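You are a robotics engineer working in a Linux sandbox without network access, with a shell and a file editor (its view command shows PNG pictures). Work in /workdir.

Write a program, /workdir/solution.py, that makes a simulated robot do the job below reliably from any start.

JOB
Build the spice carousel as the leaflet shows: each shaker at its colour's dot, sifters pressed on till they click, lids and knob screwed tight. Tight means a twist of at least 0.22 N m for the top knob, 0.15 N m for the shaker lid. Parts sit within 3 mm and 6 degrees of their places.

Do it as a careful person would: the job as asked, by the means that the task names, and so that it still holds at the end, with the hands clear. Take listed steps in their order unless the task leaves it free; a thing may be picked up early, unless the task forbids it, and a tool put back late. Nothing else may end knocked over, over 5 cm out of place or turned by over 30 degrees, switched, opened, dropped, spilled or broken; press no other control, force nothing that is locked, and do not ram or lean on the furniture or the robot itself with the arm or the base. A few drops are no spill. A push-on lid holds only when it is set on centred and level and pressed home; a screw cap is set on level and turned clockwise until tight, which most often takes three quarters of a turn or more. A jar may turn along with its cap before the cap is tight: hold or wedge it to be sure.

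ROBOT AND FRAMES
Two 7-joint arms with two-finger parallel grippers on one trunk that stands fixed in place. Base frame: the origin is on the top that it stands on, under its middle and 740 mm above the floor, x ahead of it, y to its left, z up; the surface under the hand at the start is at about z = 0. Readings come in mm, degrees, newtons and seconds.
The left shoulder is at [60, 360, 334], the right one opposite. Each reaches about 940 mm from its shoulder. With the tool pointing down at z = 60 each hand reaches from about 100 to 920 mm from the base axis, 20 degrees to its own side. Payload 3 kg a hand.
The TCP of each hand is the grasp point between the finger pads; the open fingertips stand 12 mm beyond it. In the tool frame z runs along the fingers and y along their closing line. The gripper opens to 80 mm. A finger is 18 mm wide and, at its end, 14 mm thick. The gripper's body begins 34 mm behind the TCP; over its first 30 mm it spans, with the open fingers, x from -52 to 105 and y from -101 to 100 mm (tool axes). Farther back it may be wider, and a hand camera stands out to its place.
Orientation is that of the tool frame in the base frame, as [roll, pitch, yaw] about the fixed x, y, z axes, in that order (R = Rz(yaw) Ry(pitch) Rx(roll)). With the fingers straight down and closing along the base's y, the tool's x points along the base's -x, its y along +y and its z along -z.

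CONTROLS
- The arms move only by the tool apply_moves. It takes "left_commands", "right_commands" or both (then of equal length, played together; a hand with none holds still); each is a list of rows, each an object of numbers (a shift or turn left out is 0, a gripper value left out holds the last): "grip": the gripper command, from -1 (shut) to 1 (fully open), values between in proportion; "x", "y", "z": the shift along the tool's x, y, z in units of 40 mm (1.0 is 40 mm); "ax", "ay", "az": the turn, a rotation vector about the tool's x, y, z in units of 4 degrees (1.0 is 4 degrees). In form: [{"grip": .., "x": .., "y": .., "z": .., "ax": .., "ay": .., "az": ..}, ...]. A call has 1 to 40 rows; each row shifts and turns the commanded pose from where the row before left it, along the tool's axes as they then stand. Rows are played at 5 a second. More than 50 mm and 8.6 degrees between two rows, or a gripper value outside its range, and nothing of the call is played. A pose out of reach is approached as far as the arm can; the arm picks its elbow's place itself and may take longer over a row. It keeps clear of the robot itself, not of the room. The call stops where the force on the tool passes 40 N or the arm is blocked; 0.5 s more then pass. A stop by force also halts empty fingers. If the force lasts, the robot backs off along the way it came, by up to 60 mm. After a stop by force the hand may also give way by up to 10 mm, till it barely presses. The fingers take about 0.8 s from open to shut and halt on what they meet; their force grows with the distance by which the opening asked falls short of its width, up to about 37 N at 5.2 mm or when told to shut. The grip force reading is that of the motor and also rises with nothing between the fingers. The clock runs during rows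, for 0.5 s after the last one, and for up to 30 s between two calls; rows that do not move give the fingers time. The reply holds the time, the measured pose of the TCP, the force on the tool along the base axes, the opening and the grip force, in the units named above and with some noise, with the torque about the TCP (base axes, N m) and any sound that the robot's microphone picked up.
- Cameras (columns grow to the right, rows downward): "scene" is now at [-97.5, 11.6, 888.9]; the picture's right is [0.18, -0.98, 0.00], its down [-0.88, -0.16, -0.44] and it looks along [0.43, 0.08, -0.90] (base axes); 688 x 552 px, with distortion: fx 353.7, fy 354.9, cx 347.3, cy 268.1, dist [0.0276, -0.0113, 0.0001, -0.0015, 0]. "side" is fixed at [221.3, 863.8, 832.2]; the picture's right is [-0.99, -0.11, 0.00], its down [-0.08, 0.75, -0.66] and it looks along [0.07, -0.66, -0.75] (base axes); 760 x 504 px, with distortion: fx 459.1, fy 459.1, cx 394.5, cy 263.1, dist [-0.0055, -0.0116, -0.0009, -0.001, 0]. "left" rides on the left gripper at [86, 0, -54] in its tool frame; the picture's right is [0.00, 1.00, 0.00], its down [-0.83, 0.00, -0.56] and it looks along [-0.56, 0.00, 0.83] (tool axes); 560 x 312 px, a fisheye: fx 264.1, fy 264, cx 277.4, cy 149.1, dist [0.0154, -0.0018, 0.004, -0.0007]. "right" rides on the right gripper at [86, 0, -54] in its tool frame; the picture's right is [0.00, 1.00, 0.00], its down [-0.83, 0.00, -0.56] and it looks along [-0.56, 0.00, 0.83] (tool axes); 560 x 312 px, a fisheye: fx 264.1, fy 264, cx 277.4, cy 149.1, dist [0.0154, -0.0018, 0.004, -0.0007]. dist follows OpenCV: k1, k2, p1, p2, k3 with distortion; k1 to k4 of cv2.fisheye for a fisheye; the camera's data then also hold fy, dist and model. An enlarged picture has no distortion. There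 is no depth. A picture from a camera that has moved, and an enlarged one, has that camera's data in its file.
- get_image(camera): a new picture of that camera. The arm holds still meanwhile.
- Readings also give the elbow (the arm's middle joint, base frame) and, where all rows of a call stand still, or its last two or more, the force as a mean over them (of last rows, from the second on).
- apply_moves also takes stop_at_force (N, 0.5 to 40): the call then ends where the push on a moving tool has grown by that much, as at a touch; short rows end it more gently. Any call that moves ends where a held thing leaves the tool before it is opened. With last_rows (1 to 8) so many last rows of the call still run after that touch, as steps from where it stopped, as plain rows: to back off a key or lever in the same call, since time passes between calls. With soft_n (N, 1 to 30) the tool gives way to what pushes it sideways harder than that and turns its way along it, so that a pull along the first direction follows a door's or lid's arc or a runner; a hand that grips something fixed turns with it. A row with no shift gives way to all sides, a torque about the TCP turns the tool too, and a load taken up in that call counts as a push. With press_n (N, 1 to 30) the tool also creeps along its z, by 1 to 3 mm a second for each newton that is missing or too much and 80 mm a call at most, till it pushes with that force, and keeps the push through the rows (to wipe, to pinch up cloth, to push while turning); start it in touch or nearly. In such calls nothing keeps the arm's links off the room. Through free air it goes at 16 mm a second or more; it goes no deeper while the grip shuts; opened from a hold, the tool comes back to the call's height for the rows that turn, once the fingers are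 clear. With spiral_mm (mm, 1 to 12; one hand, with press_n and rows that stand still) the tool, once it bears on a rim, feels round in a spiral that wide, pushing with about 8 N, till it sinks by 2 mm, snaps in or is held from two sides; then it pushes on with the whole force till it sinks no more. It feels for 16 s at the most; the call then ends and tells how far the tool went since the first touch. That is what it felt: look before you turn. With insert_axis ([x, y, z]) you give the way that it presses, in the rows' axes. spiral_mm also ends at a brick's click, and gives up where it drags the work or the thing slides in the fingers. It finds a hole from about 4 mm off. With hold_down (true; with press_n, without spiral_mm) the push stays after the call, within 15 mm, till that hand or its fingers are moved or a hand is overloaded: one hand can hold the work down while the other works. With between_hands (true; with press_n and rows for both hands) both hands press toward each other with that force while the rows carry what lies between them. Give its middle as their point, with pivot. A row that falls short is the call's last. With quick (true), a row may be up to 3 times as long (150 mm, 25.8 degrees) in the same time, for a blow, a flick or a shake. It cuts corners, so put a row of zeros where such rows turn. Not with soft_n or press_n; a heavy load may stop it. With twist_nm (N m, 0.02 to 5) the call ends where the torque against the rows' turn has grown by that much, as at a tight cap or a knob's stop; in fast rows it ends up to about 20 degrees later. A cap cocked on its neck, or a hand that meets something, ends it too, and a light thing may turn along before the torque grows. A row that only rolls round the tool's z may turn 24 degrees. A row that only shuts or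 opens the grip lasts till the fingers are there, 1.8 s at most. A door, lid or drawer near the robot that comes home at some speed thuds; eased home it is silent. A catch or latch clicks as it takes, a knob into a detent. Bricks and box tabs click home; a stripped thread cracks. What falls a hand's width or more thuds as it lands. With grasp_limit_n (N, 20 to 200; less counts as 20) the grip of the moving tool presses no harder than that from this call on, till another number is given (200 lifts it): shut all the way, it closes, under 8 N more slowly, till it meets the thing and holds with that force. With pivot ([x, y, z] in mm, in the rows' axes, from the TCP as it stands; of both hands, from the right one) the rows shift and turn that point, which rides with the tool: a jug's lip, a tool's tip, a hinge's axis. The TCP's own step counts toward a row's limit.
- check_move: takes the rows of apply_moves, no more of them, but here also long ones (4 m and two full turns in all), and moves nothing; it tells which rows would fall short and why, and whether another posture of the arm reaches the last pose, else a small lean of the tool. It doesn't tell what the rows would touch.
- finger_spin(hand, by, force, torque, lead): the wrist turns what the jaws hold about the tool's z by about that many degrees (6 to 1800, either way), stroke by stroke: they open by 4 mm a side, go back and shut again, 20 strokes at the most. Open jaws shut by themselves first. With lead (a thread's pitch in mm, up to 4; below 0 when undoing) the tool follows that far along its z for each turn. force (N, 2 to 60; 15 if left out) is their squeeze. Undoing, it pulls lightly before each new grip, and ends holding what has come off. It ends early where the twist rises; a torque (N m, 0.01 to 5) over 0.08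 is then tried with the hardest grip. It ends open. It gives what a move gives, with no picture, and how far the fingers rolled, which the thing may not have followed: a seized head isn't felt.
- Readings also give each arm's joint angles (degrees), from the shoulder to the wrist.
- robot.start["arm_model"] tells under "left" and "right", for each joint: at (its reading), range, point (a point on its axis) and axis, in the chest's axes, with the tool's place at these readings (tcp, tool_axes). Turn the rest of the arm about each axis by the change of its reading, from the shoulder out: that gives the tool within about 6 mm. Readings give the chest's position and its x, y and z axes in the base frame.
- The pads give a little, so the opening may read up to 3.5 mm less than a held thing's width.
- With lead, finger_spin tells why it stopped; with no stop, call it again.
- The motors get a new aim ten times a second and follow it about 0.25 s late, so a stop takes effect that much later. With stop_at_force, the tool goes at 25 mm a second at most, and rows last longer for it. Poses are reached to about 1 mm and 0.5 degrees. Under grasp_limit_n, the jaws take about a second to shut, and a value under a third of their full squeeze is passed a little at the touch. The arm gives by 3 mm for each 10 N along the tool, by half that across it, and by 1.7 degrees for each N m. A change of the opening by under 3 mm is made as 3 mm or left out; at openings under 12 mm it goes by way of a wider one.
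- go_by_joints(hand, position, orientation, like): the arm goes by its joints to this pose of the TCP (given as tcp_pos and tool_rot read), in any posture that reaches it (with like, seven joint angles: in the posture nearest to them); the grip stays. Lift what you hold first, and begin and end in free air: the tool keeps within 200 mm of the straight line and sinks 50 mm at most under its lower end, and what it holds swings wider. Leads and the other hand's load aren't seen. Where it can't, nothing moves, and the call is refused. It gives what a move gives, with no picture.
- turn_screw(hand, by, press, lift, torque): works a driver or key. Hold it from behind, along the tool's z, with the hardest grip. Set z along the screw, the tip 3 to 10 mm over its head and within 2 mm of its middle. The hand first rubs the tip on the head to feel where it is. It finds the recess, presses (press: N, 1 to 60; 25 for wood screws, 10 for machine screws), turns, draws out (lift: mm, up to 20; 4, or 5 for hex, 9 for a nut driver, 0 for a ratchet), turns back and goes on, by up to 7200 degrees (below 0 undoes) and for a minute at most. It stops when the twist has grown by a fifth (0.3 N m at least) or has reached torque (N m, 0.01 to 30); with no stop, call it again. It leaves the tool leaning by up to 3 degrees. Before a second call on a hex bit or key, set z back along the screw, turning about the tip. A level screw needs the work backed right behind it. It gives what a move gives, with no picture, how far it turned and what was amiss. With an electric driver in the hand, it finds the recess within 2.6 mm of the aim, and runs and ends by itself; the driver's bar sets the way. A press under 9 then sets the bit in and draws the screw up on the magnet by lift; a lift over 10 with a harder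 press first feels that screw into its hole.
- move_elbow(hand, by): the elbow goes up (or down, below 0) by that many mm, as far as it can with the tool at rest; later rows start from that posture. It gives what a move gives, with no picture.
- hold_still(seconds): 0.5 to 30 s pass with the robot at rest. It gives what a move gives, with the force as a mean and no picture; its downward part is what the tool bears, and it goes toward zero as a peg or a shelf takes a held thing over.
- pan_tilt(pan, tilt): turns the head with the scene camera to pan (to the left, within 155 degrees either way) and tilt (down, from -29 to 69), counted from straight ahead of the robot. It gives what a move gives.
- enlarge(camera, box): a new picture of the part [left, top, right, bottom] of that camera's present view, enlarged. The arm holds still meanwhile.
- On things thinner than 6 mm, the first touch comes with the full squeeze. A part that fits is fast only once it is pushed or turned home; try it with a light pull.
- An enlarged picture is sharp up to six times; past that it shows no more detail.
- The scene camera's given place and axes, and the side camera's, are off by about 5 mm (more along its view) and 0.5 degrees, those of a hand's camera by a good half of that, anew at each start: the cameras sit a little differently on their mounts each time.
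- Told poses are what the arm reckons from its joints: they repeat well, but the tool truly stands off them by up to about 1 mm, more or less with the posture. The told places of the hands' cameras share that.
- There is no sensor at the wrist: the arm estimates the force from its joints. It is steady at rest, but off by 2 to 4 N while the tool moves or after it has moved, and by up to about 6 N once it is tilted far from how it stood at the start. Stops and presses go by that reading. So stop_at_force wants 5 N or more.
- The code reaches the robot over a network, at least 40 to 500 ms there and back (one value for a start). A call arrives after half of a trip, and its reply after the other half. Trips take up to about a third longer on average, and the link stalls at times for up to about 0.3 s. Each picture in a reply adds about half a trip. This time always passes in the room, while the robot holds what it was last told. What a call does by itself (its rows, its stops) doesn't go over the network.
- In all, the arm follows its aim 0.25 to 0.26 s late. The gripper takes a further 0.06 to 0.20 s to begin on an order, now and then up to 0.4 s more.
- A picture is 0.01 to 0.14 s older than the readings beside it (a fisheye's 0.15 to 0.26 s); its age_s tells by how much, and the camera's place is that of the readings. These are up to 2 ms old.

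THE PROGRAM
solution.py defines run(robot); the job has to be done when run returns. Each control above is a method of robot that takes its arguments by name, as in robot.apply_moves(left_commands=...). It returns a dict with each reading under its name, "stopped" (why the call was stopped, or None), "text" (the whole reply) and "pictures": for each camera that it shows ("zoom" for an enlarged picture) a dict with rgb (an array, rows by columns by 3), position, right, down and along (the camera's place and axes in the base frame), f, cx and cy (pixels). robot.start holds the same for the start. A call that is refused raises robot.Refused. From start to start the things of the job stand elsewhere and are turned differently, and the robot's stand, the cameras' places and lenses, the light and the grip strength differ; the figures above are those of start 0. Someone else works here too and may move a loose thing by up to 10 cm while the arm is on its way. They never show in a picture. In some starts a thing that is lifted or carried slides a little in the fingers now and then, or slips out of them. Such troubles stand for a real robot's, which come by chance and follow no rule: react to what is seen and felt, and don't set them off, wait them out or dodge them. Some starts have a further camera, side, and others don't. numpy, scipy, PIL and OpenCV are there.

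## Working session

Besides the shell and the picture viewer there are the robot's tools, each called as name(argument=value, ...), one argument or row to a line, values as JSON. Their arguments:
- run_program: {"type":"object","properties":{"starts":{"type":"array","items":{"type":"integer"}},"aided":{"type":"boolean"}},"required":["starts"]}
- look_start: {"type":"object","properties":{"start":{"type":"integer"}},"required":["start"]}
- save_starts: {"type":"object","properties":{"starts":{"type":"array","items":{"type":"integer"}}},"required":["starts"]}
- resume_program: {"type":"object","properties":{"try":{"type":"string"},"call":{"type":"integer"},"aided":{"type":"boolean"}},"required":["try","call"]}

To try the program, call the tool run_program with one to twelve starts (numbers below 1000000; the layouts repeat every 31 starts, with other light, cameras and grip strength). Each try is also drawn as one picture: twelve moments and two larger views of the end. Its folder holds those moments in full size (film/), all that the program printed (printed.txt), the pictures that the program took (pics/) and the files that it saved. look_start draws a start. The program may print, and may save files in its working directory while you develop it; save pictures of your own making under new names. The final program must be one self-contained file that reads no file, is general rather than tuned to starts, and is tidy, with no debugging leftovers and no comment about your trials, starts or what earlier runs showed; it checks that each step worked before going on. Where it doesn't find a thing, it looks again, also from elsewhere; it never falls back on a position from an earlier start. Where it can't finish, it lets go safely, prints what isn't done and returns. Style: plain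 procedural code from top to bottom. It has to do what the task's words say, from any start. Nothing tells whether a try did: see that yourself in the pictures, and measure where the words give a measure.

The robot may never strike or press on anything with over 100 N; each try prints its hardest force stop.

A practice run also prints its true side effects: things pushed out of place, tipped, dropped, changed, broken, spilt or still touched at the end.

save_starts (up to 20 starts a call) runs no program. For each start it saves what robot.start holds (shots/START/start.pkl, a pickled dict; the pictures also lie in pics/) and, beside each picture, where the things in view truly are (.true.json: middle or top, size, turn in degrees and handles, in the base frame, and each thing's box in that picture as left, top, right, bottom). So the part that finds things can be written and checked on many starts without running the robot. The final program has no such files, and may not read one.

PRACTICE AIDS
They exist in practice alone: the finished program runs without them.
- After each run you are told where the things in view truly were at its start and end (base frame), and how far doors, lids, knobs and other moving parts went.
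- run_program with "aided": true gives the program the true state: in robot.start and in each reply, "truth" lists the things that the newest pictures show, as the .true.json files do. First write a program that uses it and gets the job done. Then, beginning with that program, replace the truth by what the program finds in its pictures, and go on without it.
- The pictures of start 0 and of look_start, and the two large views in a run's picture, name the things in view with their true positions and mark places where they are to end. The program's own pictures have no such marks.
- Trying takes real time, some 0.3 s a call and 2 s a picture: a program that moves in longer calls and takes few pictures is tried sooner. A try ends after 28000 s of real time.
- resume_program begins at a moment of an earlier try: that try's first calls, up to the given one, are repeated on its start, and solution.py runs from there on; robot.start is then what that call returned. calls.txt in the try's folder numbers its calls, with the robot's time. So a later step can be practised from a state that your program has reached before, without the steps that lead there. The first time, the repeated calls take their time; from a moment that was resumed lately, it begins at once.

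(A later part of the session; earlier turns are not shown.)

```bash
cd /workdir && cat src/p5*.py
```

```text
# ---------------------------------------------------------------- planning

@functools.cache
def hand_points(gap):
    """Points all over the hand, in the tool frame."""
    pieces = []
    for low, high in hand_boxes(gap):
        steps = [np.linspace(start, end, int(abs(end - start) / 13) + 2) for start, end in zip(low, high)]
        grid = np.stack(np.meshgrid(*steps), -1).reshape(-1, 3)
        pieces.append(grid[np.any(np.isclose(grid, low) | np.isclose(grid, high), 1)])
    return np.vstack(pieces)


@functools.cache
def part_points(kind):
    """Points on a part's sides and underside, in its own frame."""
    pieces = []
    for half, radius, bottom, top in BODY[kind]:
        rim = outline(half, radius, int(radius / 2) + 6)[0]
        pieces += [rim + [0, 0, height] for height in np.linspace(bottom, top, int((top - bottom) / 15) + 2)]
        pieces += [rim * share + [0, 0, bottom] for share in np.arange(0, 1, 14 / (half + radius))]
    return np.vstack(pieces)


def other_hand(hand):
    return HANDS[hand == 'left']


def obstacles(near, *ignored):
    """The room and the things round a point, or all things if that is None."""
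    around = [thing for thing in things if not any(thing is other for other in ignored)
              and (near is None or apart(place_of(thing), near) < 230 + RADIUS[thing['kind']])]
    return solids_of(around) + room


def clearance(hand, joints, points, solids):
    """The least room that the forearm and these points of the tool have in a posture.

    The robot keeps its distance from itself, so the room to its trunk and other arm counts for less.
    """
    pose, bones, _ = forward(hand, joints)
    arm = np.vstack([np.linspace(bones[3], bones[4], 6), carry(pose, [0, 0, -215])])
    spots, radii = np.vstack([arm, carry(pose, points)]), np.r_[np.full(7, 62), np.zeros(len(points))]
    own = np.min(distance(spots, trunk + hands[other_hand(hand)]['parked']) - radii)
    return min(np.min(distance(spots, solids) - radii), own, max(2 + own / 8, own - 35), arm[:, 2].min() - 62,
               carry(pose, points[points[:, 2] < -30])[:, 2].min())


def is_barred(hand, pose):
    """Whether the hand has just failed to get to a pose like this one."""
    return any(hand == other and length(pose[:3, 3] - barred[:3, 3]) < 45
               and abs(wrap(heading_of(pose) - heading_of(barred))) < 40 for other, barred in bot['barred'])


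def ease(hand, poses, points, solids, floor=0.0):
    """The least room that the arm and these points of the tool have in the poses.

    A joint near its limit counts as little room. The search ends once it is under the floor.
    """
    joints, least = None, 40.0
    for pose in poses:
        joints, spare = posture(hand, pose, joints)
        least = min(least, -1 if is_barred(hand, pose) else 2.5 * (spare - 2))
        if least > floor:
            least = min(least, clearance(hand, joints, points, solids))
        if least <= floor:
            break
    return least


def hands_for(point):
    """The hands that may reach a point, the better placed one first."""
    def awkwardness(hand):
        return abs(apart(point, hands[hand]['shoulder']) - 540) - 110 * (bot.get('working') == hand)

    return sorted((hand for hand in HANDS if apart(point, hands[hand]['shoulder']) < 940), key=awkwardness)


def width_in(kind, grip):
    """How wide a part is between the fingers: as wide as it is high, if they hold it by its ends."""
    return HEIGHT[kind] if abs(grip[1, 2]) > 0.7 else GRIP[kind][1]


def opening(kind, grip=np.eye(4)):
    return width_in(kind, grip) + 13


def level_of(pose):
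    """The height of what a part rests on; the table's, unless it plainly stands higher."""
    return pose[2, 3] * (pose[2, 3] > 10 and not has_fallen(pose))


def standing_holds(kind, pose, lean):
    """Tool poses round a part: the fingertips' lowest corner stays above the table and short of its middle."""
    slant = np.radians(abs(lean))
    below, ahead = 12 * np.cos(slant) + 9.5 * np.sin(slant), 12 * np.sin(slant) - 9.5 * np.cos(slant)
    height = level_of(pose) + max(GRIP[kind][0], below + 1.3 + SHOULDER * (kind == 'shaker'))
    short = np.sign(lean) * max(ahead + 2, 0)
    return [hand_pose([*pose[:2, 3], height] + short * towards(heading), heading, lean)
            for heading in bearing(pose[:3, 0]) + np.arange(0, 360, 10)]


def lying_holds(kind, pose, lean):
    """Tool poses for a part on its side: across it near its top, leaning away from its body, or by its ends."""
    axis, holds = pose[:3, 2], []
    for quarter, roll in itertools.product(range(4), (0, -10, 10, -20, 20)):
        point = carry(pose, [0, 0, HEIGHT[kind] / 2 if quarter % 2 else LYING_GRIP[kind]])
        hold = nudged(hand_pose(point, bearing(axis) + 90 * quarter, lean), point, np.r_[0, 0, 0, roll * axis])
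        gap = opening(kind, inverse(hold) @ pose)
        rise = max(1.3 - carry(hold, hand_points(gap))[:, 2].min(), 0)
        if gap <= 80 and rise < 6 and hold[:3, 2] @ axis < 0.05:
            holds.append(shift(z=rise) @ hold)
    return holds


def grasps(hand, thing, lean):
    """(ease, tool pose) for taking a thing with this lean, the best first."""
    kind, solids, ways = thing['kind'], obstacles(place_of(thing), thing), []
    swing = bearing(place_of(thing) - hands[hand]['shoulder'])
    for pose in (lying_holds if has_fallen(thing['pose']) else standing_holds)(kind, thing['pose'], lean):
        grip = inverse(pose) @ thing['pose']
        points = hand_points(opening(kind, grip))
        worth = ease(hand, [pose], points, solids)
        if worth > 0:
            loaded, out = np.vstack([points, carry(grip, part_points(kind))]), pose @ shift(z=-70)
            worth = min(worth, ease(hand, [pose @ shift(z=-30), out, shift(z=50) @ out], loaded, solids))
        if worth > 0:
            ways.append((min(worth, 14) - abs(wrap(heading_of(pose) - swing - 180)) / 300 - abs(pose[2, 1]), pose))
    return sorted(ways, key=lambda way: -way[0])


def seat_on(mate, kind, pocket=None):
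    """The place of a part of this kind on the fitted part that bears it."""
    offset = shift(z=FIT[kind]['seat'])
    if pocket is not None:
        offset = turn(z=72 * pocket) @ shift(POCKET_RADIUS) @ offset
    return dict(FIT[kind], mate=mate, offset=offset, attitude=np.eye(4))


def spot_at(point):
    """A place on the table, in the form of a seat."""
    return dict(mate=None, offset=shift(*point[:2]), attitude=np.eye(4), meets=0, rests=0, leans=ANY_LEAN)


def seat_pose(seat):
    return seat['mate']['pose'] @ seat['offset'] if seat['mate'] else seat['offset']


def over_seat(grip, seat, angle, height):
    """The tool's pose with the part this high over the seat, turned by the angle."""
    return shift(z=height) @ seat_pose(seat) @ turn(z=angle) @ seat['attitude'] @ inverse(grip)


def lowest_pose(kind, grip, seat, angle):
    """The tool's pose with the part on the seat, or as near to that as the rod allows."""
    pose = over_seat(grip, seat, angle, 0)
    if seat['mate'] and kind in ('ring', 'rack'):
        pose[2, 3] = LOWEST_OVER_ROD
    return pose


def hover_height(seat):
    """How far above its seat a part is held for the last look."""
    return max(seat['meets'] + 40, 128 - seat_pose(seat)[2, 3])


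def blind_heading(hand, point):
    """The heading over a point that lies beyond both ends of the wrist's roll."""
    arm = hands[hand]
    return bearing(point - arm['shoulder']) + np.sign(arm['axes'][6, 2]) * arm['limits'][6].mean()


def hooking(grip, seat, angle):
    """Tool poses that slip a sifter over a mouth: tilted, it catches behind the rim, and is then levelled."""
    height = seat['meets'] - 3.2
    level = over_seat(grip, seat, angle, height)
    side = towards(heading_of(level))
    rim = carry(seat_pose(seat), [0, 0, height]) + 15 * side
    steps = [(3.5, 6, 12)] * 2 + [(3.5, 0, 12)] * 2 + [(-3, 0, slant) for slant in (12, 12, 12, 10, 8, 6, 4, 2, 0, 0)]
    return [nudged(level, rim, np.r_[out * side + [0, 0, up], slant * np.cross([0, 0, 1], side)])
            for out, up, slant in steps + [(0, -1, 0)]]


def placing_ease(hand, thing, grip, seat, angle):
    """The room that a hand has for setting a part on a seat, turned by the angle.

    For a part that is laid down, the room for then standing it up counts too.
    """
    kind, goal = thing['kind'], seat_pose(seat)[:3, 3]
    beneath = [part for part in fitted() if seat['mate'] and apart(place_of(part), goal) < 10]
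    points, lowest = hand_points(opening(kind, grip)), lowest_pose(kind, grip, seat, angle)
    solids, worth = obstacles(goal, thing, *beneath), 14
    if carry(lowest, points)[:, 2].min() < 0:
        return 0
    if has_fallen(lowest @ grip):
        hold = lying_holds(kind, lowest @ grip, RIGHTING[0])[0]
        worth = min(worth, ease(hand, [hold, hold @ shift(z=-70)], hand_points(opening(kind)), solids))
    if not seat['mate']:
        points = np.vstack([points, carry(grip, part_points(kind))])
    poses = [lowest, shift(z=30) @ lowest, over_seat(grip, seat, angle, hover_height(seat))]
    if seat['mate'] and kind == 'sifter':
        poses.append(hooking(grip, seat, angle)[4])
    return min(ease(hand, poses, points, solids), worth)


def best_placing(hand, thing, grip, seat):
    """(ease, angle, free turn from there) of the best way to set a held part on a seat."""
    kind, goal = thing['kind'], seat_pose(seat)
    angles = np.arange(0, -360, -90 if seat['mate'] and kind == 'shaker' else -10)
    eases, ways = [placing_ease(hand, thing, grip, seat, angle) for angle in angles], []
    for index, angle in enumerate(angles):
        worth, stroke = eases[index], 0
        if 'pitch' in seat:
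            while stroke < seat['stroke'] and eases[(index + stroke // 10 + 1) % 36] > 3:
                stroke += 10
            worth = (min(worth, 3) + 7 * stroke / seat['stroke']) * (stroke >= 30 and worth > 3)
        if kind == 'rack' and worth > 8:
            worth += abs(wrap(bearing(goal[:3, 0]) + angle - blind_heading('right', goal[:3, 3]), 72)) / 2
        ways.append((worth, angle, stroke))
    return max(ways)


def plan_carry(thing, seats):
    """(hand, grasp, seat) by which a thing best gets to one of the seats, or None."""
    best = (1.5, None)
    for lean in seats[0]['leans'] if seats else ():
        for hand in hands_for(place_of(thing)):
            ways = grasps(hand, thing, lean)[:12 if thing['kind'] == 'shaker' or has_fallen(thing['pose']) else 1]
            for seat, (worth, grasp) in itertools.product(seats, ways):
                if worth > best[0]:
                    worth = min(worth, best_placing(hand, thing, inverse(grasp) @ thing['pose'], seat)[0])
                if worth > best[0]:
                    best = (worth, (hand, grasp, seat))
                if best[0] > 7.5:
                    return best[1]
    return best[1]


def next_hand(thing, seats):
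    """The hand that is to take a thing up later: the nearer one, unless that has no room at any of the seats."""
    near = 'left' if place_of(thing)[1] > 60 else 'right'
    eases = (best_placing(near, thing, inverse(hold) @ thing['pose'], seat)[0] for seat in seats
             for lean in seat['leans'] for hold in standing_holds(thing['kind'], thing['pose'], lean)[:9:3])
    return near if not seats or any(worth > 1.5 for worth in eases) else other_hand(near)


def berth(kind):
    """How far from the carousel's axis a loose part has to stand."""
    return RADIUS[kind] + (RADIUS['foot'] + 20 if kind in ('ring', 'rack') else RADIUS['rack'] + 32)


def is_in_the_way(thing):
    """Whether a loose part stands where the carousel is to be, or would be hemmed in by it."""
    spare = apart(place_of(thing), bot['site']) - berth(thing['kind'])
    if spare < -4 or spare > 120 or thing['kind'] in ('ring', 'rack'):
        return spare < -4
    room.append(solid(shift(*bot['site']), (0, 0, 0), (0, 0, 125), RADIUS['rack']))
    free = any(worth > 6 for lean in ANY_LEAN for hand in hands_for(place_of(thing))
               for worth, _ in grasps(hand, thing, lean))
    room.pop()
    return not free


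def free_spots(thing, hand, shunned=None):
    """Places where a thing can be put down out of the way and taken up again by this hand with ease.

    None is near the shunned thing. They come as a list for standing the thing there and, if it has
    fallen over, a second for laying it there.
    """
    kind, places = thing['kind'], bot['table']['places']
    fixed = distance(places + [0, 0, 100], room + trunk) - RADIUS[kind]
    space = distance(places + [0, 0, 5], obstacles(None, thing) + trunk) - RADIUS[kind]
    lacks = [abs(apart(places, hands[hand]['shoulder']) - 520) - 110, 70 - space, (130 - fixed) / 2]
    cost = apart(places, place_of(thing)) + 4 * np.maximum(lacks, 0).sum(0)
    fit = (bot['table']['bare'] > RADIUS[kind]) & (space > 25) & (apart(places, place_of(thing)) > 50)
    for _, barred in bot['barred']:
        fit &= apart(places, barred[:3, 3]) > RADIUS[kind] + 30
    if shunned and shunned is not thing:
        fit &= apart(places, place_of(shunned)) > ELBOW_ROOM + RADIUS[kind] + 15
    if kind != 'foot':
        fit &= apart(places, bot['site']) > berth(kind) + 15
    spots = []
    while fit.any() and len(spots) < 12:
        spot = places[np.where(fit, cost, np.inf).argmin()]
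        fit &= apart(places, spot) > 90
        spots.append(spot_at(spot))
    if not has_fallen(thing['pose']):
        return [spots]
    lying = shift(*-place_of(thing)[:2]) @ thing['pose']
    return [[dict(spot, leans=RIGHTING) for spot in spots], [dict(spot, attitude=lying) for spot in spots]]


def choose_site(foot):
    """Where to build: in reach of both hands, clear of the room, with the fewest things to move."""
    places = np.vstack([place_of(foot), bot['table']['places']])
    left, right = (apart(places, hands[hand]['shoulder']) for hand in HANDS)
    space = distance(places + [0, 0, 130], room + trunk)
    lack = np.max([370 - left, left - 620, 460 - right, right - 650, 320 - places[:, 0], 195 - space, 0 * left], 0)
    cost = lack / 5 + (apart(places, place_of(foot)) > 0) + abs(right - 560) / 300
    for thing in loose():
        if thing is not foot:
            cost += apart(places, place_of(thing)) < berth(thing['kind'])
    return places[cost.argmin()] * [1, 1, 0]


def polar(hand, pose):
    """A tool pose as reach and swing from the shoulder, height, roll and lean."""
    way = pose[:3, 3] - hands[hand]['shoulder']
    roll = wrap(heading_of(pose) - bearing(way) - 180)
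    joint = np.sign(hands[hand]['axes'][6, 2]) * posture(hand, pose)[0][6]
    return np.array([length(way[:2]), bearing(way), pose[2, 3], joint + wrap(roll - joint), lean_of(pose)])


def route(hand, goal, gap):
    """A way to the goal, clear of all that is known: the pose to rise to, and those to swing through."""
    start, load = hands[hand]['aim'], hands[hand]['load']
    points = hand_points(round(gap))
    if load:
        points = np.vstack([points, carry(load['grip'], part_points(load['thing']['kind']))])
    solids = obstacles(None, load and load['thing'])
    ends = np.array([polar(hand, start), polar(hand, goal)])
    safe = HEIGHT['foot'] + 22 + max(pose[2, 3] - carry(pose, points)[:, 2].min() for pose in (start, goal))
    enough = min(20, *(ease(hand, [pose], points, solids, -50) - 1.5 for pose in (start, goal)))
    best = (min(enough, 1), None)
    for rise, bulge in itertools.product((0, 50, -35, -70, 125, 220), (0, -60, 60, -130, 130, -240)):
        high = ends.copy()
        high[:, 2] = np.maximum(ends[:, 2], safe + rise)
        hops, stations = max(int(abs(ends[1, 1] - ends[0, 1]) / 60) + 1, 3 if bulge else 1), []
        for share in np.linspace(0, 1, hops + 1)[1:]:
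            reach, swing, height, roll, lean = high[0] + share * (high[1] - high[0])
            spot = hands[hand]['shoulder'] + (reach + bulge * np.sin(np.pi * share)) * towards(swing)
            stations.append(hand_pose([*spot[:2], height], swing + 180 + roll, lean))
        top, stations[-1] = (shift(z=up) @ pose for up, pose in zip(high[:, 2] - ends[:, 2], (start, goal)))
        upright_ways = [shift(z=up) @ pose for pose, height in zip((start, goal), high[:, 2] - ends[:, 2])
                        for up in np.arange(35, height, 35)]
        worth = ease(hand, upright_ways + stations, points, solids, best[0])
        postures = [posture(hand, top, joints_of(hand))[0]] + [posture(hand, pose)[0] for pose in stations]
        for before, after in zip(postures, postures[1:]):
            for joints in np.linspace(before, after, int(np.max(abs(after - before) / [4, 4, 4, 4, 8, 8, 10])) + 2):
                if worth > best[0]:
                    worth = min(worth, clearance(hand, joints, points, solids))
        if worth > best[0]:
            best = (worth, (top, stations))
        if worth >= enough:
            break
    if best[1] is None:
        raise Setback('no clear way for the %s hand' % hand)
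    return best[1]


def view_pose(point, aside=0, only=None, leans=(-25, -8, -42, 10)):
    """A hand and a pose of it from which its camera looks down on a point of the table."""
    point, solids = np.array([*point[:2], 25.0]), obstacles(None)
    for least, lean, hand in itertools.product((25, 5), leans, only or hands_for(point)):
        for extra in (0, 30, -30, 60, -60, 90, -90, 135, -135, 180):
            heading = bearing(point - hands[hand]['shoulder']) + 180 + aside + extra
            eye = point + 330 * unit(towards(heading) * np.tan(np.radians(lean + 28)) + [0, 0, 1])
            pose = hand_pose(eye - carry(hand_pose((0, 0, 0), heading, lean), CAMERA_PLACE), heading, lean)
            sight = distance(np.linspace(point, eye, 24), room + trunk + hands[other_hand(hand)]['parked'])
            if sight.min() > min(sight[0], 25) / 3 and ease(hand, [pose], hand_points(60), solids, least) > least:
                return hand, pose
    return None, None
```

```bash
cd /workdir && cat src/p6*.py
```

```text
# ---------------------------------------------------------------- going about and looking

def has_lost(hand):
    load = hands[hand]['load']
    return load and gap_of(hand) < width_in(load['thing']['kind'], load['grip']) - 5


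def check_load(hand):
    if has_lost(hand):
        raise Setback('the %s has slipped out of the fingers' % hands[hand]['load']['thing']['kind'])


def go(hand, poses, gap=None, **options):
    """A move through free air. Downwards it is slow, and ends at a touch."""
    if poses and poses[-1][2, 3] < hands[hand]['aim'][2, 3] - 3:
        options.update(stop_at_force=12)
    move(hand, poses, gap, **options)
    check_load(hand)
    if poses and (bot['stopped'] or length(tool(hand)[:3, 3] - poses[-1][:3, 3]) > 7):
        bot['barred'].append((hand, poses[-1]))
        raise Setback('the %s hand has not got where it should' % hand)


def settle_at(hand, pose):
    """Corrects what a long move has left of an error."""
    for _ in range(3):
        if length(tool(hand)[:3, 3] - pose[:3, 3]) > 0.7:
            go(hand, [pose], rest=2)


def swing_to(hand, pose, halvings=2):
    """Goes to a pose by the joints, which keeps the elbow where the plans reckon with it.

    Where the robot refuses that, the way is halved.
    """
    joints = posture(hand, pose)[0]
    angles = Rotation.from_matrix(pose[:3, :3]).as_euler('xyz', degrees=True)
    try:
        call('go_by_joints', hand=hand, position=pose[:3, 3].tolist(), orientation=angles.tolist(), like=joints.tolist())
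        note_aim(hand, pose)
    except bot['robot'].Refused:
        if not halvings:
            raise Setback('the %s arm finds no way' % hand) from None
        for station in (forward(hand, (joints_of(hand) + joints) / 2)[0], pose):
            swing_to(hand, station, halvings - 1)
    check_load(hand)
    if bot['stopped']:
        raise Setback('the %s hand was %s' % (hand, bot['stopped']))


def cross_to(hand, goal, gap):
    """Takes a hand up, across and down to a pose. An elbow that has swung far out is first brought back."""
    if abs(joints_of(hand)[2]) > 55:
        swing_to(hand, shift(z=70) @ tool(hand))
    top, stations = route(hand, goal, max(gap or 0, gap_of(hand)))
    stride = 36 if hands[hand]['load'] else 48
    if top[2, 3] > hands[hand]['aim'][2, 3] + 3:
        go(hand, [top], stride=stride)
    for station in stations:
        swing_to(hand, station)
    go(hand, [goal], gap, stride=stride, rest=2)


def park(hand):
    goal = hand_pose(*PARK[hand])
    if length(tool(hand)[:3, 3] - goal[:3, 3]) > 15:
        if not room:
            go(hand, [shift(z=goal[2, 3] - tool(hand)[2, 3]) @ tool(hand)])
        cross_to(hand, goal, 80)


def travel(hand, goal, gap=None):
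    """Takes a hand to a pose in free air, with the other one out of the way."""
    park(other_hand(hand))
    bot['working'] = hand
    step = inverse(hands[hand]['aim']) @ goal
    try:
        if length(step[:2, 3]) < 20 and length(rotation_vector(step)) < 8:
            go(hand, [goal], gap, stride=36, rest=2)
        else:
            cross_to(hand, goal, gap)
    except Setback:
        if not has_lost(hand):
            bot['barred'].append((hand, goal))
        raise
    if length(tool(hand)[:3, 3] - goal[:3, 3]) > 2:
        settle_at(hand, goal)


def look_round(point, aside=0, only=None):
    """Looks at the table round a point with a hand's camera."""
    hand, pose = view_pose(point, aside, only)
    if hand:
        travel(hand, pose, 80)
        take_in(snap(hand, [*point[:2], 25], 175))


def park_both():
    for hand in HANDS:
        park(hand)


def look_from_head():
    park_both()
    for x, y in itertools.product((190, 520), (-380, -50, 280, 610)):
        take_in(scene_snap((x, y, 0), 230))


def search(found, hints):
    """Looks at the hinted places and then all over the table, from two sides, till found() holds."""
    table = bot['table']
    grid = [np.array([x, y, 0]) for x in np.linspace(130, table['back'] - 140, 3)
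            for y in np.linspace(table['right'] + 110, table['left'] - 130, 6)]
    grid.sort(key=lambda place: apart(hints, place).min())
    for aside in (0, 100):
        for index, place in enumerate(list(hints) + grid):
            if found():
                return
            if index == len(hints) + 2:
                look_from_head()
            if not found():
                look_round(place, aside)
    if not found():
        raise Setback('a part is nowhere to be seen')


def confirm(thing, only=None):
    """Looks at a loose thing from near by. Gives it as it now stands, or None if it is not there."""
    for aside in (0, 100):
        began = bot['time_s']
        look_round(place_of(thing), aside, only)
        same = [other for other in loose(thing['kind'])
                if other['seen'] > began and apart(place_of(other), place_of(thing)) < 30]
        if same:
            return min(same, key=lambda other: apart(place_of(other), place_of(thing)))
        if not any(other is thing for other in things):
            return None
    lose_sight_of(thing)
    return None


def screens_round(hand, thing, some):
    """What may hide a thing from a hand's camera: the room, the hand's load and these things."""
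    load = hands[hand]['load']
    screens = solids_of(other for other in some if other is not thing and other is not (load and load['thing'])
                        and apart(place_of(other), place_of(thing)) < 200)
    if load:
        screens += part_solids(load['thing']['kind'], tool(hand) @ load['grip'])
    return screens + room[2:] + trunk


def locate(hand, thing, reach, swing=0):
    """A close look at an upright thing near its known pose: its pose and how well that agrees."""
    kind = thing['kind']
    bot['picture'] = snap(hand, carry(thing['pose'], [0, 0, 0.7 * RIMS[kind][0][1]]),
                          1.15 * max(RADIUS[kind], 0.55 * RIMS[kind][0][1]) + reach)
    if thing['fitted']:
        screens = screens_round(hand, thing, loose()), solids_of(part for part in fitted() if part is not thing)
    else:
        screens = screens_round(hand, thing, things), ()
    return match_part(bot['picture'], kind, thing['pose'], reach, swing, *screens)


def viewpoints(point, **options):
    """Takes a hand to one side of a point after the other, and yields the hand each time."""
    for aside in (0, 70, -70, 140):
        hand, pose = view_pose(point, aside, **options)
        if hand:
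            travel(hand, pose, 80)
            yield hand


def name_spice(shaker):
    """Reads a shaker's label from the side; None if that cannot be done where it stands."""
    for hand in viewpoints(place_of(shaker), leans=(10, 0, -8)):
        pose, worth = locate(hand, shaker, 10, 6)
        spice = worth > 0.5 and read_label(bot['picture'], pose, screens_round(hand, shaker, things))
        if spice:
            return spice
    return None


def views_round(hand, mark):
    """Poses from which a hand's camera sees a part from several sides and distances."""
    arm, top = hands[hand], top_of(mark['kind'], mark['pose'])
    middle = bearing(top - arm['shoulder']) + 180 + np.sign(arm['axes'][6, 2]) * arm['limits'][6].mean() / 2
    solids, views = obstacles(None), []
    for roll, lean, height, aside in ((60, 0, 150, 20), (60, -15, 70, -20), (10, -15, 150, 0), (0, 0, 70, 20),
                                      (-50, -15, 100, -20), (-100, 0, 70, 0), (-100, -15, 150, -30)):
        poses = [hand_pose(top + [0, 0, height + extra] + aside * towards(middle + roll + 90), middle + roll, lean)
                 for extra in (0, 40, 80)]
        views += [pose for pose in poses if ease(hand, [pose], hand_points(80), solids, 15) > 15][:1]
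    return views


def calibrate(hand):
    """Finds how the hand's camera sits on its mount, from several views of one part."""
    marks = sorted((thing for thing in loose() if thing['kind'] in ('ring', 'sifter', 'lid', 'knob')),
                   key=lambda thing: abs(apart(place_of(thing), hands[hand]['shoulder']) - 500)
                   + 60 * (thing['kind'] in ('lid', 'knob')) + 90 * (7 - len(views_round(hand, thing))))
    mark = marks and confirm(marks[bot['attempt'] % len(marks)], [hand])
    if not mark:
        raise Setback('no part to check the camera on')
    top, views = top_of(mark['kind'], mark['pose']) * [0, 0, 1], []
    for pose in views_round(hand, mark):
        travel(hand, pose)
        seen, worth = locate(hand, mark, 8)
        if worth > 0.55:
            views.append((bot['picture'], carry(inverse(bot['picture']['camera']), seen[:3, 3] + top)))
            mark['pose'] = shift(*place_of(mark)[:2], seen[2, 3])

    def misfit(values):
        errors = [values[:3] / 3, values[3:6] / 0.5, values[8:] / 0.3]
        for picture, seen in views:
            error = carry(inverse(mounted_camera(picture['tool'], picture['told'], values[:6])), values[6:] + top) - seen
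            depth = error @ unit(seen)
            errors += [(error - depth * unit(seen)) / 0.25, [depth]]
        return np.concatenate(errors)

    fit = least_squares(misfit, np.r_[np.zeros(6), place_of(mark)])
    if len(views) < 5 or np.abs(fit.fun).max() > 4:
        raise Setback('the views of the %s do not agree' % mark['kind'])
    hands[hand]['mount'] = fit.x[:6]
    look_round(place_of(mark), 0, [hand])


def correct_head(overview, from_head):
    """Finds the head camera's error from parts that the hands have seen too, and takes it out."""
    eye = overview['camera'][:3, 3]
    pairs = [(top_of(old['kind'], old['pose']), top_of(new['kind'], new['pose']))
             for old in from_head for new in loose(old['kind'])
             if new['seen'] > old['seen'] and apart(place_of(old), place_of(new)) < 28]

    def error_of(values):
        return shift(*(eye + values[:3])) @ turn(*values[3:]) @ shift(*-eye)

    def corrected(point, error):
        origin, end = carry(error, eye), carry(error, point)
        return origin + (end - origin) * (point[2] - origin[2]) / (end[2] - origin[2])

    def misfit(values):
        errors = [(corrected(old, error_of(values)) - new)[:2] / 1.5 for old, new in pairs]
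        return np.concatenate([values[:3] / 6, values[3:] / 0.5] + errors)

    bot['head_error'] = error_of(least_squares(misfit, np.zeros(6), loss='soft_l1').x)
    for old in from_head:
        top = top_of(old['kind'], old['pose'])
        old['pose'] = shift(*(corrected(top, bot['head_error']) - top)) @ old['pose']
    overview['camera'] = bot['head_error'] @ overview['camera']
    map_room(overview)


def find_all():
    """Looks for the parts that the robot itself hides from its head."""
    eye = np.array(bot['robot'].start['pictures']['scene']['position'])
    hints = [np.array([110.0, 0, 0])]
    for hand in HANDS:
        shoulder = hands[hand]['shoulder']
        hints.append(shoulder * [1, 1, 0] + 230 * towards(bearing(shoulder - eye) / 2))
    search(lambda: not missing(things), hints)


def survey():
    """Maps the room and the parts, and finds the cameras' errors. Tells whether that worked."""
    if not persist(park_both):
        return False
    overview = scene_snap((450, 130, 0), 640)
    map_room(overview)
    look_from_head()
    from_head = list(things)
    if not all(persist(calibrate, hand) for hand in HANDS):
        return False
    correct_head(overview, from_head)
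    if not persist(find_all):
        return False
    map_clutter(overview, from_head + things)
    return True
```

```bash
cd /workdir && cat src/p7*.py
```

```text
# ---------------------------------------------------------------- handling parts

def fit_in_hand(picture, kind, pose, reach):
    """A held part's pose in a picture, free to have slid and swung between the fingers."""
    axes, middle = picture['tool'][:3, :3].T, picture['tool'][:3, 3]
    for swings in (np.arange(-28, 29, 4), np.arange(-3, 4, 1.5))[reach < 5:]:
        edges = edges_in_view(picture, kind, pose)
        if len(edges[0]) < 12:
            return pose, 0.0
        poses = [nudged(pose, middle, np.r_[0, 0, 0, swing * axes[1]]) for swing in sorted(swings, key=abs)]
        pose, step = coarse_match(picture, edges, poses, axes[[0, 2]], reach)
        reach = 2 * step
    freedom = [np.r_[3 * axes[0], 0, 0, 0], np.r_[0.3 * axes[1], 0, 0, 0], np.r_[2 * axes[2], 0, 0, 0],
               np.r_[0, 0, 0, 3 * axes[1]]]
    if SYMMETRY[kind]:
        freedom += [np.r_[0, 0, 0, 3 * pose[:3, 2]], np.r_[0, 0, 0, 0.5 * axes[0]]]
    pose = refine([(picture, edges)], pose, freedom, 0.5)
    return pose, agreement(picture, pose, edges)


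def snap_load(hand, kind, pose):
    height = RIMS[kind][0][1]
    return snap(hand, carry(pose, [0, 0, height / 2]), 1.15 * max(RADIUS[kind], height / 2) + 8)


def look_in_hand(hand):
    """Measures anew how the part sits in the fingers, against the look that it had when taken.

    Tells whether it could be made out.
    """
    load = hands[hand]['load']
    kind, pose = load['thing']['kind'], tool(hand) @ load['grip'] @ inverse(load['bias'])
    picture = snap_load(hand, kind, pose)
    seen, worth = fit_in_hand(picture, kind, pose, 2)
    if worth < 0.88 * load['worth']:
        seen, worth = max((seen, worth), fit_in_hand(picture, kind, pose, 12), key=lambda fit: fit[1])
    if worth > 0.6 * load['worth']:
        load['grip'] = inverse(tool(hand)) @ seen @ load['bias']
    return worth > 0.6 * load['worth']


def take(hand, thing, grasp):
    """Grips a loose thing and notes how it sits in the fingers. One that is not plainly upright may be askew."""
    kind, pose, level = thing['kind'], thing['pose'], level_of(thing['pose'])
    grip, askew = inverse(grasp) @ pose, level or has_fallen(pose)
    travel(hand, grasp @ shift(z=-70), opening(kind, grip))
    if not level:
        pose, worth = locate(hand, thing, 8, SYMMETRY[kind] / 8)
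        if worth < (0.4 if askew else 0.5) or apart(pose[:3, 3], thing['pose'][:3, 3]) > 7:
            lose_sight_of(thing)
            raise Setback('the %s is no longer where it was' % kind)
        pose[2, 3] *= askew
        way = top_of(kind, pose) - top_of(kind, thing['pose'])
        grasp, thing['pose'] = shift(*way[:2]) @ grasp, pose
    go(hand, [grasp], rest=1)
    go(hand, [], 0)
    if abs(gap_of(hand) - width_in(kind, grip)) > 3.5:
        raise Setback('the fingers have missed the %s' % kind)
    across = unit(tool(hand)[:3, 1] * [1, 1, 0])
    pose = shift(*across * (across @ (tool(hand) - pose @ inverse(grip))[:3, 3])) @ pose
    seen, worth = fit_in_hand(snap_load(hand, kind, pose), kind, pose, 8 if level else 3)
    if SYMMETRY[kind]:
        pose = pose @ turn(z=bearing((inverse(pose) @ seen)[:3, 0]))
    if askew:
        pose = seen
    elif apart(top_of(kind, seen), top_of(kind, pose)) > 1:
        pose = shift(*(top_of(kind, seen) - top_of(kind, pose))[:2]) @ pose
    hands[hand]['load'] = dict(thing=thing, grip=inverse(tool(hand)) @ pose, bias=inverse(seen) @ pose, worth=worth)


def lift(hand):
    """Raises the gripped part straight off the table or out of a seat, then backs away along the fingers."""
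    rise = 26 if level_of(hands[hand]['load']['thing']['pose']) else 6
    go(hand, [shift(z=rise) @ tool(hand), shift(z=rise) @ tool(hand) @ shift(z=rise - 70)], stride=20)


def let_go(hand, rise=65):
    """Opens the fingers where they stand and draws the hand up."""
    thing, grip = hands[hand]['load']['thing'], hands[hand]['load']['grip']
    thing['pose'], hands[hand]['load'] = upright(tool(hand) @ grip), None
    move(hand, [], opening(thing['kind'], grip))
    go(hand, [shift(z=rise) @ tool(hand)], stride=24, rest=2)


def put_down(hand, spot):
    """Sets the held part down on a spot of the table."""
    load = hands[hand]['load']
    worth, angle, _ = best_placing(hand, load['thing'], load['grip'], spot)
    if worth <= 0:
        raise Setback('no room to set the %s down' % load['thing']['kind'])
    travel(hand, over_seat(load['grip'], spot, angle, hover_height(spot)))
    sure = look_in_hand(hand)
    go(hand, [over_seat(load['grip'], spot, angle, 8 if sure else 25)], stride=24, rest=2)
    move(hand, [over_seat(load['grip'], spot, angle, -2 if sure else -20)], stride=2, stop_at_force=7)
    check_load(hand)
    let_go(hand)
    load['thing']['pose'] = seat_pose(spot) @ turn(z=angle) @ spot['attitude']


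def follow_carousel(hand, reach=8):
    """Looks where the carousel stands now and moves what is known of its parts along.

    Tells whether it was there.
    """
    base = base_part()
    pose, worth = locate(hand, base, reach, min(reach, SYMMETRY[base['kind']] / 2))
    if worth > 0.42:
        pose[2, 3] = base['pose'][2, 3]
        change = upright(pose @ inverse(base['pose']))
        for part in fitted():
            part['pose'] = change @ part['pose']
    return worth > 0.42


def height_over(hand, seat):
    """How far the held part is above its seat."""
    return (tool(hand) @ hands[hand]['load']['grip'])[2, 3] - seat_pose(seat)[2, 3]


def tilt_in(hand):
    """How far the held part is off level."""
    return tilt_of(tool(hand) @ hands[hand]['load']['grip'])


def downwards(hand):
    return -tool(hand)[2, :3]


def sight_seat(hand, kind, mate):
    """Looks, from over the seat, where the part that bears it stands now."""
    if kind != 'rack' and not follow_carousel(hand):
        raise Setback('the carousel is not where it was')
    if mate['kind'] not in ('foot', 'rack'):
        pose, worth = locate(hand, mate, 4, SYMMETRY[mate['kind']] / 15)
        if worth < 0.42:
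            raise Setback('the %s is not where it was' % mate['kind'])
        mate['pose'] = pose


def close_in(hand, seat, angle, height):
    """Measures the grip anew and, if the hand then has room, brings the part to this height over its seat."""
    load = hands[hand]['load']
    if not look_in_hand(hand):
        raise Setback('the %s does not sit in the fingers as it should' % load['thing']['kind'])
    roomy = placing_ease(hand, load['thing'], load['grip'], seat, angle) > 0
    if roomy:
        go(hand, [over_seat(load['grip'], seat, angle, height)], stride=24, rest=2)
    return roomy


def bring(hand, seat):
    """Lifts the gripped part and sets it on its seat, or over the rod. Tells how far the hand can turn it there."""
    load = hands[hand]['load']
    kind = load['thing']['kind']
    lift(hand)
    for attempt in range(4):
        worth, angle, stroke = best_placing(hand, load['thing'], load['grip'], seat)
        if worth <= 0:
            raise Setback('no room to set the %s on its place' % kind)
        travel(hand, over_seat(load['grip'], seat, angle, hover_height(seat)))
        sight_seat(hand, kind, seat['mate'])
        if (close_in(hand, seat, angle, seat['meets'] + 12) and close_in(hand, seat, angle, seat['meets'] + 4)
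                and lower_onto(hand, seat, angle, attempt or kind != 'shaker')):
            return stroke
        go(hand, [shift(z=hover_height(seat) - height_over(hand, seat)) @ tool(hand)], stride=15)
    raise Setback('the %s will not go onto its place' % kind)


def lower_onto(hand, seat, angle, feel):
    """Lowers the held part till it touches and, with feel, finds the way in. Tells whether it is down."""
    load = hands[hand]['load']
    kind = load['thing']['kind']
    if kind == 'sifter':
        return hook_on(hand, seat, angle)
    goal = lowest_pose(kind, load['grip'], seat, angle)
    if kind not in ('ring', 'rack'):
        goal = shift(z=seat['rests'] - 2) @ goal
    move(hand, [goal], stride=3, stop_at_force=7)
    check_load(hand)
    if feel and height_over(hand, seat) > seat['rests'] + 2:
        move(hand, [], rest=5, press_n=8, spiral_mm=3, insert_axis=downwards(hand).tolist())
        check_load(hand)
        if height_over(hand, seat) < seat['meets'] - 2:
            move(hand, [shift(z=goal[2, 3] - tool(hand)[2, 3]) @ tool(hand)], stop_at_force=8)
    return height_over(hand, seat) < seat['rests'] + 2


def clicked():
    return 'snap' in bot['heard'] or 'click' in bot['heard']


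def hook_on(hand, seat, angle):
    """Slips the held sifter over its shaker's mouth. Tells whether it is down and level."""
    load, bot['heard'] = hands[hand]['load'], ''
    move(hand, hooking(load['grip'], seat, angle), stride=3, rest=1)
    check_load(hand)
    return clicked() or look_in_hand(hand) and height_over(hand, seat) < seat['rests'] + 2 and tilt_in(hand) < 4


def press_sifter(hand, seat):
    """Lets the sifter go and presses it with the shut fingertips till it clicks."""
    let_go(hand, 28)
    slant = lean_of(tool(hand))
    touch = hand_pose(carry(seat_pose(seat), [0, 0, HEIGHT['sifter'] + 5]), heading_of(tool(hand)), slant)
    touch = touch @ shift(-9 * np.sign(slant), 0, -12)
    go(hand, [shift(z=6) @ touch], 0, rest=4)
    idle, step = push_of(hand), rows_through(np.eye(4), [shift(*1.4 * downwards(hand))], 40)
    move(hand, [touch], rest=1, stride=4)
    for _ in range(14):
        if clicked() or bot['stopped'] or push_of(hand) - idle > 30:
            break
        call('apply_moves', **{hand + '_commands': step})
    hands[hand]['aim'] = tool(hand)
    move(hand, [shift(z=20) @ tool(hand)], stride=10)
    go(hand, [shift(z=40) @ tool(hand)], opening('sifter'), rest=2)


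def swing_round(hand, centre, angle, sink=0.0, **options):
    """Turns the tool about the vertical through a point, anticlockwise, sinking as it goes."""
    start, count = hands[hand]['aim'], int(abs(angle) / 8.2) + 1
    return move(hand, [shift(z=-sink * share) @ spun(start, centre, angle * share)
                       for share in np.linspace(0, 1, count + 1)[1:]], **options)


def twist(hand, asked):
    """The torque against a clockwise turn, by the reading and by the wrist's lag behind the asked heading."""
    reading = -np.array(bot[hand + '_moment']) @ tool(hand)[:3, 2]
    return (reading + wrap(heading_of(tool(hand)) - asked) / WRIST_GIVE) / 2


def tighten(hand, centre, asked, angle, torque):
    """Turns clockwise in small steps, pushing so that the carousel stays. Tells whether the twist was reached."""
    idle, twists = push_of(hand), []
    for turned in range(3, int(angle) + 1, 3):
        if swing_round(hand, centre, -3, np.clip((idle + 8 - push_of(hand)) * ARM_GIVE, 0, 1)):
            break
        twists.append(twist(hand, asked - turned))
        if len(twists) > 2 and np.mean(twists[-3:]) > torque:
            move(hand, [shift(z=max(push_of(hand) - idle, 0) * ARM_GIVE) @ hands[hand]['aim']])
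            return True
    return False


def grip_anew(hand, kind, centre, pose):
    """Opens the fingers, turns the hand back to the pose and shuts them again."""
    load, hands[hand]['load'] = hands[hand]['load'], None
    move(hand, [], opening(kind))
    swing_round(hand, centre, (heading_of(pose) - heading_of(tool(hand)) + 20) % 360 - 20, rest=2)
    settle_at(hand, pose)
    go(hand, [], 0)
    if abs(gap_of(hand) - GRIP[kind][1]) > 3.5:
        raise Setback('the fingers have missed the %s' % kind)
    hands[hand]['load'] = load


def screw_down(hand, seat, stroke, free):
    """Turns the held knob or lid clockwise, stroke by stroke. Tells after how many degrees it was tight, or None.

    For the first degrees the thread runs free; the twist felt there is the measure for the rest.
    """
    load, start, idle = hands[hand]['load'], tool(hand), [0.1]
    kind, centre = load['thing']['kind'], (start @ load['grip'])[:3, 3]
    for turned in range(0, int(free) + 720, stroke):
        if turned:
            grip_anew(hand, kind, centre, shift(z=tool(hand)[2, 3] - start[2, 3]) @ start)
        quick, asked = np.clip(free - turned, 0, stroke), heading_of(tool(hand))
        move(hand, [shift(z=-1.5) @ hands[hand]['aim']])
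        if quick and swing_round(hand, centre, -quick, seat['pitch'] * quick / 360, rest=1, twist_nm=0.7):
            free = 0
            continue
        if quick:
            idle.append(twist(hand, asked - quick))
        if tighten(hand, centre, asked - quick, stroke - quick, seat['torque'] + np.median(idle)):
            return turned + stroke
        if height_over(hand, seat) < -4:
            break
    return None
```

```bash
cd /workdir && cat src/p8*.py
```

```text
# ---------------------------------------------------------------- the job

def recover():
    """Frees the hands after a setback: what is still held is put down, and they rise."""
    for hand in HANDS:
        load = hands[hand]['load']
        hands[hand]['aim'] = tool(hand)
        if has_lost(hand):
            load['thing']['pose'] = upright(tool(hand) @ load['grip'])
            lose_sight_of(load['thing'])
            hands[hand]['load'] = load = None
        if load:
            spots = (spot for spot in itertools.chain(*free_spots(load['thing'], hand))
                     if best_placing(hand, load['thing'], load['grip'], spot)[0] > 3)
            spot = next(spots, None)
            if not spot:
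                raise Setback('no free spot for the %s' % load['thing']['kind'])
            put_down(hand, spot)
        elif tool(hand)[2, 3] < 200:
            move(hand, [], min(max(gap_of(hand) + 13, 40), 80))
            move(hand, [tool(hand) @ shift(z=-50)], stride=20)


def persist(step, *arguments):
    """Carries out a step, and after a setback frees the hands and tries again. Tells whether it worked."""
    bot['barred'], deadline = [], bot['time_s'] + PATIENCE
    for attempt in itertools.takewhile(lambda _: bot['time_s'] < deadline, range(12)):
        try:
            if attempt:
                recover()
            if attempt == 7:
                bot['barred'] = []
            bot['attempt'] = attempt
            step(*arguments)
            return True
        except (Setback, bot['robot'].Refused) as setback:
            print('%.0f s: %s' % (bot['time_s'], setback))
    return False


def fresh(kind, key):
    """The loose part of this kind that the key ranks first, upright and just seen from near by."""
    for _ in range(4):
        gather()
        thing = min(loose(kind), key=key)
        if level_of(thing['pose']) or (thing := confirm(thing)) and not has_fallen(thing['pose']):
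            return thing
    raise Setback('the %s cannot be made out' % kind)


def carry_to(thing, spots):
    """Takes a thing to one of the spots. Tells whether there was a way."""
    plan = plan_carry(thing, spots)
    if plan:
        hand, grasp, spot = plan
        take(hand, thing, grasp)
        lift(hand)
        put_down(hand, spot)
    return bool(plan)


def set_aside(thing, seats=()):
    """Moves a thing to where it is out of the way and easier to take or, if it is hemmed in, a neighbour."""
    for other in sorted(loose(), key=lambda other: apart(place_of(other), place_of(thing))):
        if apart(place_of(other), place_of(thing)) < ELBOW_ROOM + RADIUS[other['kind']]:
            hand = next_hand(other, seats if other is thing else ())
            if any(carry_to(other, spots) for spots in free_spots(other, hand, thing)):
                return
    raise Setback('no way to take the %s' % thing['kind'])


def gather():
    """Finds the parts that have gone astray, and stands up those that have fallen over."""
    for _ in range(8):
        search(lambda: not missing(things), [bot['last_seen']])
        if not fallen():
            return
        thing = confirm(fallen()[0])
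        if thing and has_fallen(thing['pose']):
            set_aside(thing)
            confirm(thing)
    raise Setback('a part that has fallen over cannot be stood up')


def stand_foot():
    """The foot is stood where both hands can work on it, with nothing in the way."""
    if bot['site'] is None:
        bot['site'] = choose_site(fresh('foot', lambda thing: thing['blur']))
    for _ in range(14):
        gather()
        look_round(bot['site'])
        crowd = [thing for thing in loose() if thing['kind'] != 'foot' and is_in_the_way(thing)]
        if crowd:
            thing = confirm(max(crowd, key=lambda thing: HEIGHT[thing['kind']]))
            if thing:
                set_aside(thing)
        else:
            foot = fresh('foot', lambda thing: thing['blur'])
            if apart(place_of(foot), bot['site']) < 8:
                foot.update(fitted=True, pose=shift(*place_of(foot)[:2]))
                return
            if not carry_to(foot, [spot_at(bot['site'])]):
                set_aside(foot)
    raise Setback('the place for the carousel is not clear yet')


def look_at_seats(picture, kind):
    """Notes a part that has come to lie on a seat: as fitted if sliding down the rod is all it needs."""
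    things[:] = [thing for thing in things if thing['fitted'] or not level_of(thing['pose'])]
    stacked = kind in ('ring', 'rack', 'sleeve')
    for seat in open_seats(kind):
        best = (0.5, None)
        for height in (0,) if stacked else (seat['rests'], seat['meets']):
            guess = shift(z=height) @ seat_pose(seat)
            pose, worth = match_part(picture, kind, guess, 4, SYMMETRY[kind] / 2, solids_of(fitted()))
            if worth > best[0] and looks_like(picture, LOOKS[kind][:1], guess, table_colour(picture)):
                best = (worth + 0.1, shift(*guess[:3, 3] - pose[:3, 3]) @ pose)
        if best[1] is not None:
            things.append(dict(kind=kind, pose=best[1], fitted=stacked, mate=seat['mate'], blur=0, seen=bot['time_s']))


def find_carousel():
    """Looks where the carousel stands, what lies on its seats and which pocket has which dot."""
    for hand in viewpoints(place_of(base_part())):
        base = base_part()
        found = follow_carousel(hand, 25) or follow_carousel(hand, 110)
        if found and base['kind'] == 'rack' and not fitted('shaker'):
            found = base['pockets'] = read_dots(bot['picture'], base['pose'], screens_round(hand, base, things))
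        if found or due()[0] == 'rack':
            look_at_seats(bot['picture'], due()[0])
        if found:
            base['fitted'] = len(fitted()) > 1 or apart(place_of(base), bot['site']) < 15
            return
    raise Setback('the carousel cannot be made out')


def open_seats(kind):
    """The seats that wait for a part of this kind."""
    if kind == 'shaker':
        rack, taken = base_part(), [shaker['spice'] for shaker in fitted('shaker')]
        return [dict(seat_on(rack, kind, pocket), spice=name) for name, pocket in rack['pockets'].items()
                if name not in taken]
    return [seat_on(mate, kind) for mate in fitted(FIT[kind]['on'])
            if not any(part['mate'] is mate for part in fitted(kind))]


def check_seated(hand, thing, seat, sure=False):
    """Looks whether a part sits on its seat, as a click or a twist may have made sure, and notes it as fitted."""
    kind, goal = thing['kind'], seat_pose(seat)
    thing['pose'] = goal
    pose, worth = locate(hand, thing, 4, {'rack': 36, 'shaker': 6}.get(kind, 0))
    seated = worth > 0.42 and apart(pose[:3, 3], goal[:3, 3]) < 3.5 and abs(pose[2, 3] - goal[2, 3]) < 2.3
    if not (seated or sure):
        lose_sight_of(thing)
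        raise Setback('the %s does not sit on its place' % kind)
    if seated:
        thing['pose'] = shift(z=goal[2, 3] - pose[2, 3]) @ pose
    thing.update(fitted=True, mate=seat['mate'], spice=seat.get('spice'))


def next_part(kind):
    """A loose part of this kind and the plan to take it to its seat; one that is badly placed is first moved."""
    for _ in range(3):
        thing = fresh(kind, lambda thing: apart(place_of(thing), bot['site']))
        spice = name_spice(thing) if kind == 'shaker' else None
        seats = [seat for seat in open_seats(kind) if seat.get('spice') == spice]
        plan = plan_carry(thing, [seat for seat in seats if apart(seat_pose(seat)[:3, 3], place_of(thing)) < 10] or seats)
        if plan:
            return thing, *plan
        set_aside(thing, seats)
    raise Setback('no way to bring the %s to its place' % kind)


def fit_stacked(thing, hand, grasp, seat):
    """Puts the ring, rack or sleeve over the rod, or a shaker into its pocket."""
    if thing['kind'] == 'rack':
        grip = inverse(grasp) @ thing['pose']
        travel(hand, shift(z=100) @ lowest_pose('rack', grip, seat, best_placing(hand, thing, grip, seat)[1]))
        if not follow_carousel(hand):
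            raise Setback('the foot is not where it was')
    take(hand, thing, grasp)
    bring(hand, seat)
    let_go(hand)
    check_seated(hand, thing, seat)


def fit_sifter(thing, hand, grasp, seat):
    take(hand, thing, grasp)
    bring(hand, seat)
    press_sifter(hand, seat)
    check_seated(hand, thing, seat, clicked())


def fit_screwed(thing, hand, grasp, seat):
    """Screws the knob or a lid tight. One that sits on its thread already is not lifted off."""
    grip, on_seat = inverse(grasp) @ thing['pose'], level_of(thing['pose'])
    if on_seat:
        _, angle, stroke = best_placing(hand, thing, grip, seat)
        grasp = over_seat(grip, seat, angle, on_seat - seat_pose(seat)[2, 3])
    take(hand, thing, grasp)
    if on_seat and height_over(hand, seat) < seat['rests'] + 2.5 and tilt_in(hand) < 6:
        free = max(height_over(hand, seat) - 1.5, 0) * 360 / seat['pitch']
    else:
        stroke, free = bring(hand, seat), seat['thread'] - 15
    turned = screw_down(hand, seat, stroke, free)
    if turned and thing['kind'] == 'lid':
        swing_round(hand, seat_pose(seat)[:3, 3], 5.5)
    let_go(hand)
    if not turned:
        raise Setback('the %s has not become tight' % thing['kind'])
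    check_seated(hand, thing, seat, turned > seat['thread'] - 60)


def advance():
    """Does the leaflet's next step."""
    things[:] = [thing for thing in things if thing['fitted'] or thing['kind'] in due()]
    if fitted() and (bot['attempt'] or due()[0] == 'shaker' and not fitted('shaker')):
        find_carousel()
    if fitted():
        kind = due()[0]
        fit = fit_screwed if 'pitch' in FIT[kind] else fit_sifter if kind == 'sifter' else fit_stacked
        fit(*next_part(kind))
    else:
        stand_foot()


def withdraw():
    recover()
    park_both()


def run(robot):
    set_up(robot)
    if survey():
        while due() and persist(advance):
            pass
    if not persist(withdraw):
        for hand in HANDS:
            if hands[hand]['load']:
                move(hand, [shift(z=-tool(hand)[2, 3]) @ tool(hand)], stride=5, stop_at_force=6)
                move(hand, [], 80)
                move(hand, [shift(z=100) @ tool(hand)], stride=20)
    for kind in due():
        print('not done: %d x %s' % (COUNT[kind] - len(fitted(kind)), kind))
```

```bash
cd /workdir && cat dev/show && cat dev/mk && dev/show 034_start12 64 65 66 67
```

```text
#!/usr/bin/env python3
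import sys
exec(open('/workdir/dev/off.py').read())
a=[x for x in sys.argv[2:] if x!='plain']
n=len(a); show(sys.argv[1],[int(x) for x in a],2 if n<=4 else 3 if n<=6 else 4,1 if n<=2 else .75 if n<=6 else .55,'plain' in sys.argv)
#!/bin/bash
# mk [run call]: builds the logging version, optionally resuming from a checkpoint
cd /workdir; python3 dev/build.py dev/debug.py
if [ -n "$1" ]; then f=$(ls /workdir/runs/$1*/state_c$(printf %04d $2).pkl); sed -i "s#^RESUME = None#RESUME = '$f'#" solution.py; echo $f; fi
if [ -n "$3" ]; then sed -i "s#^STEPS = 999#STEPS = $3#" solution.py; fi
```

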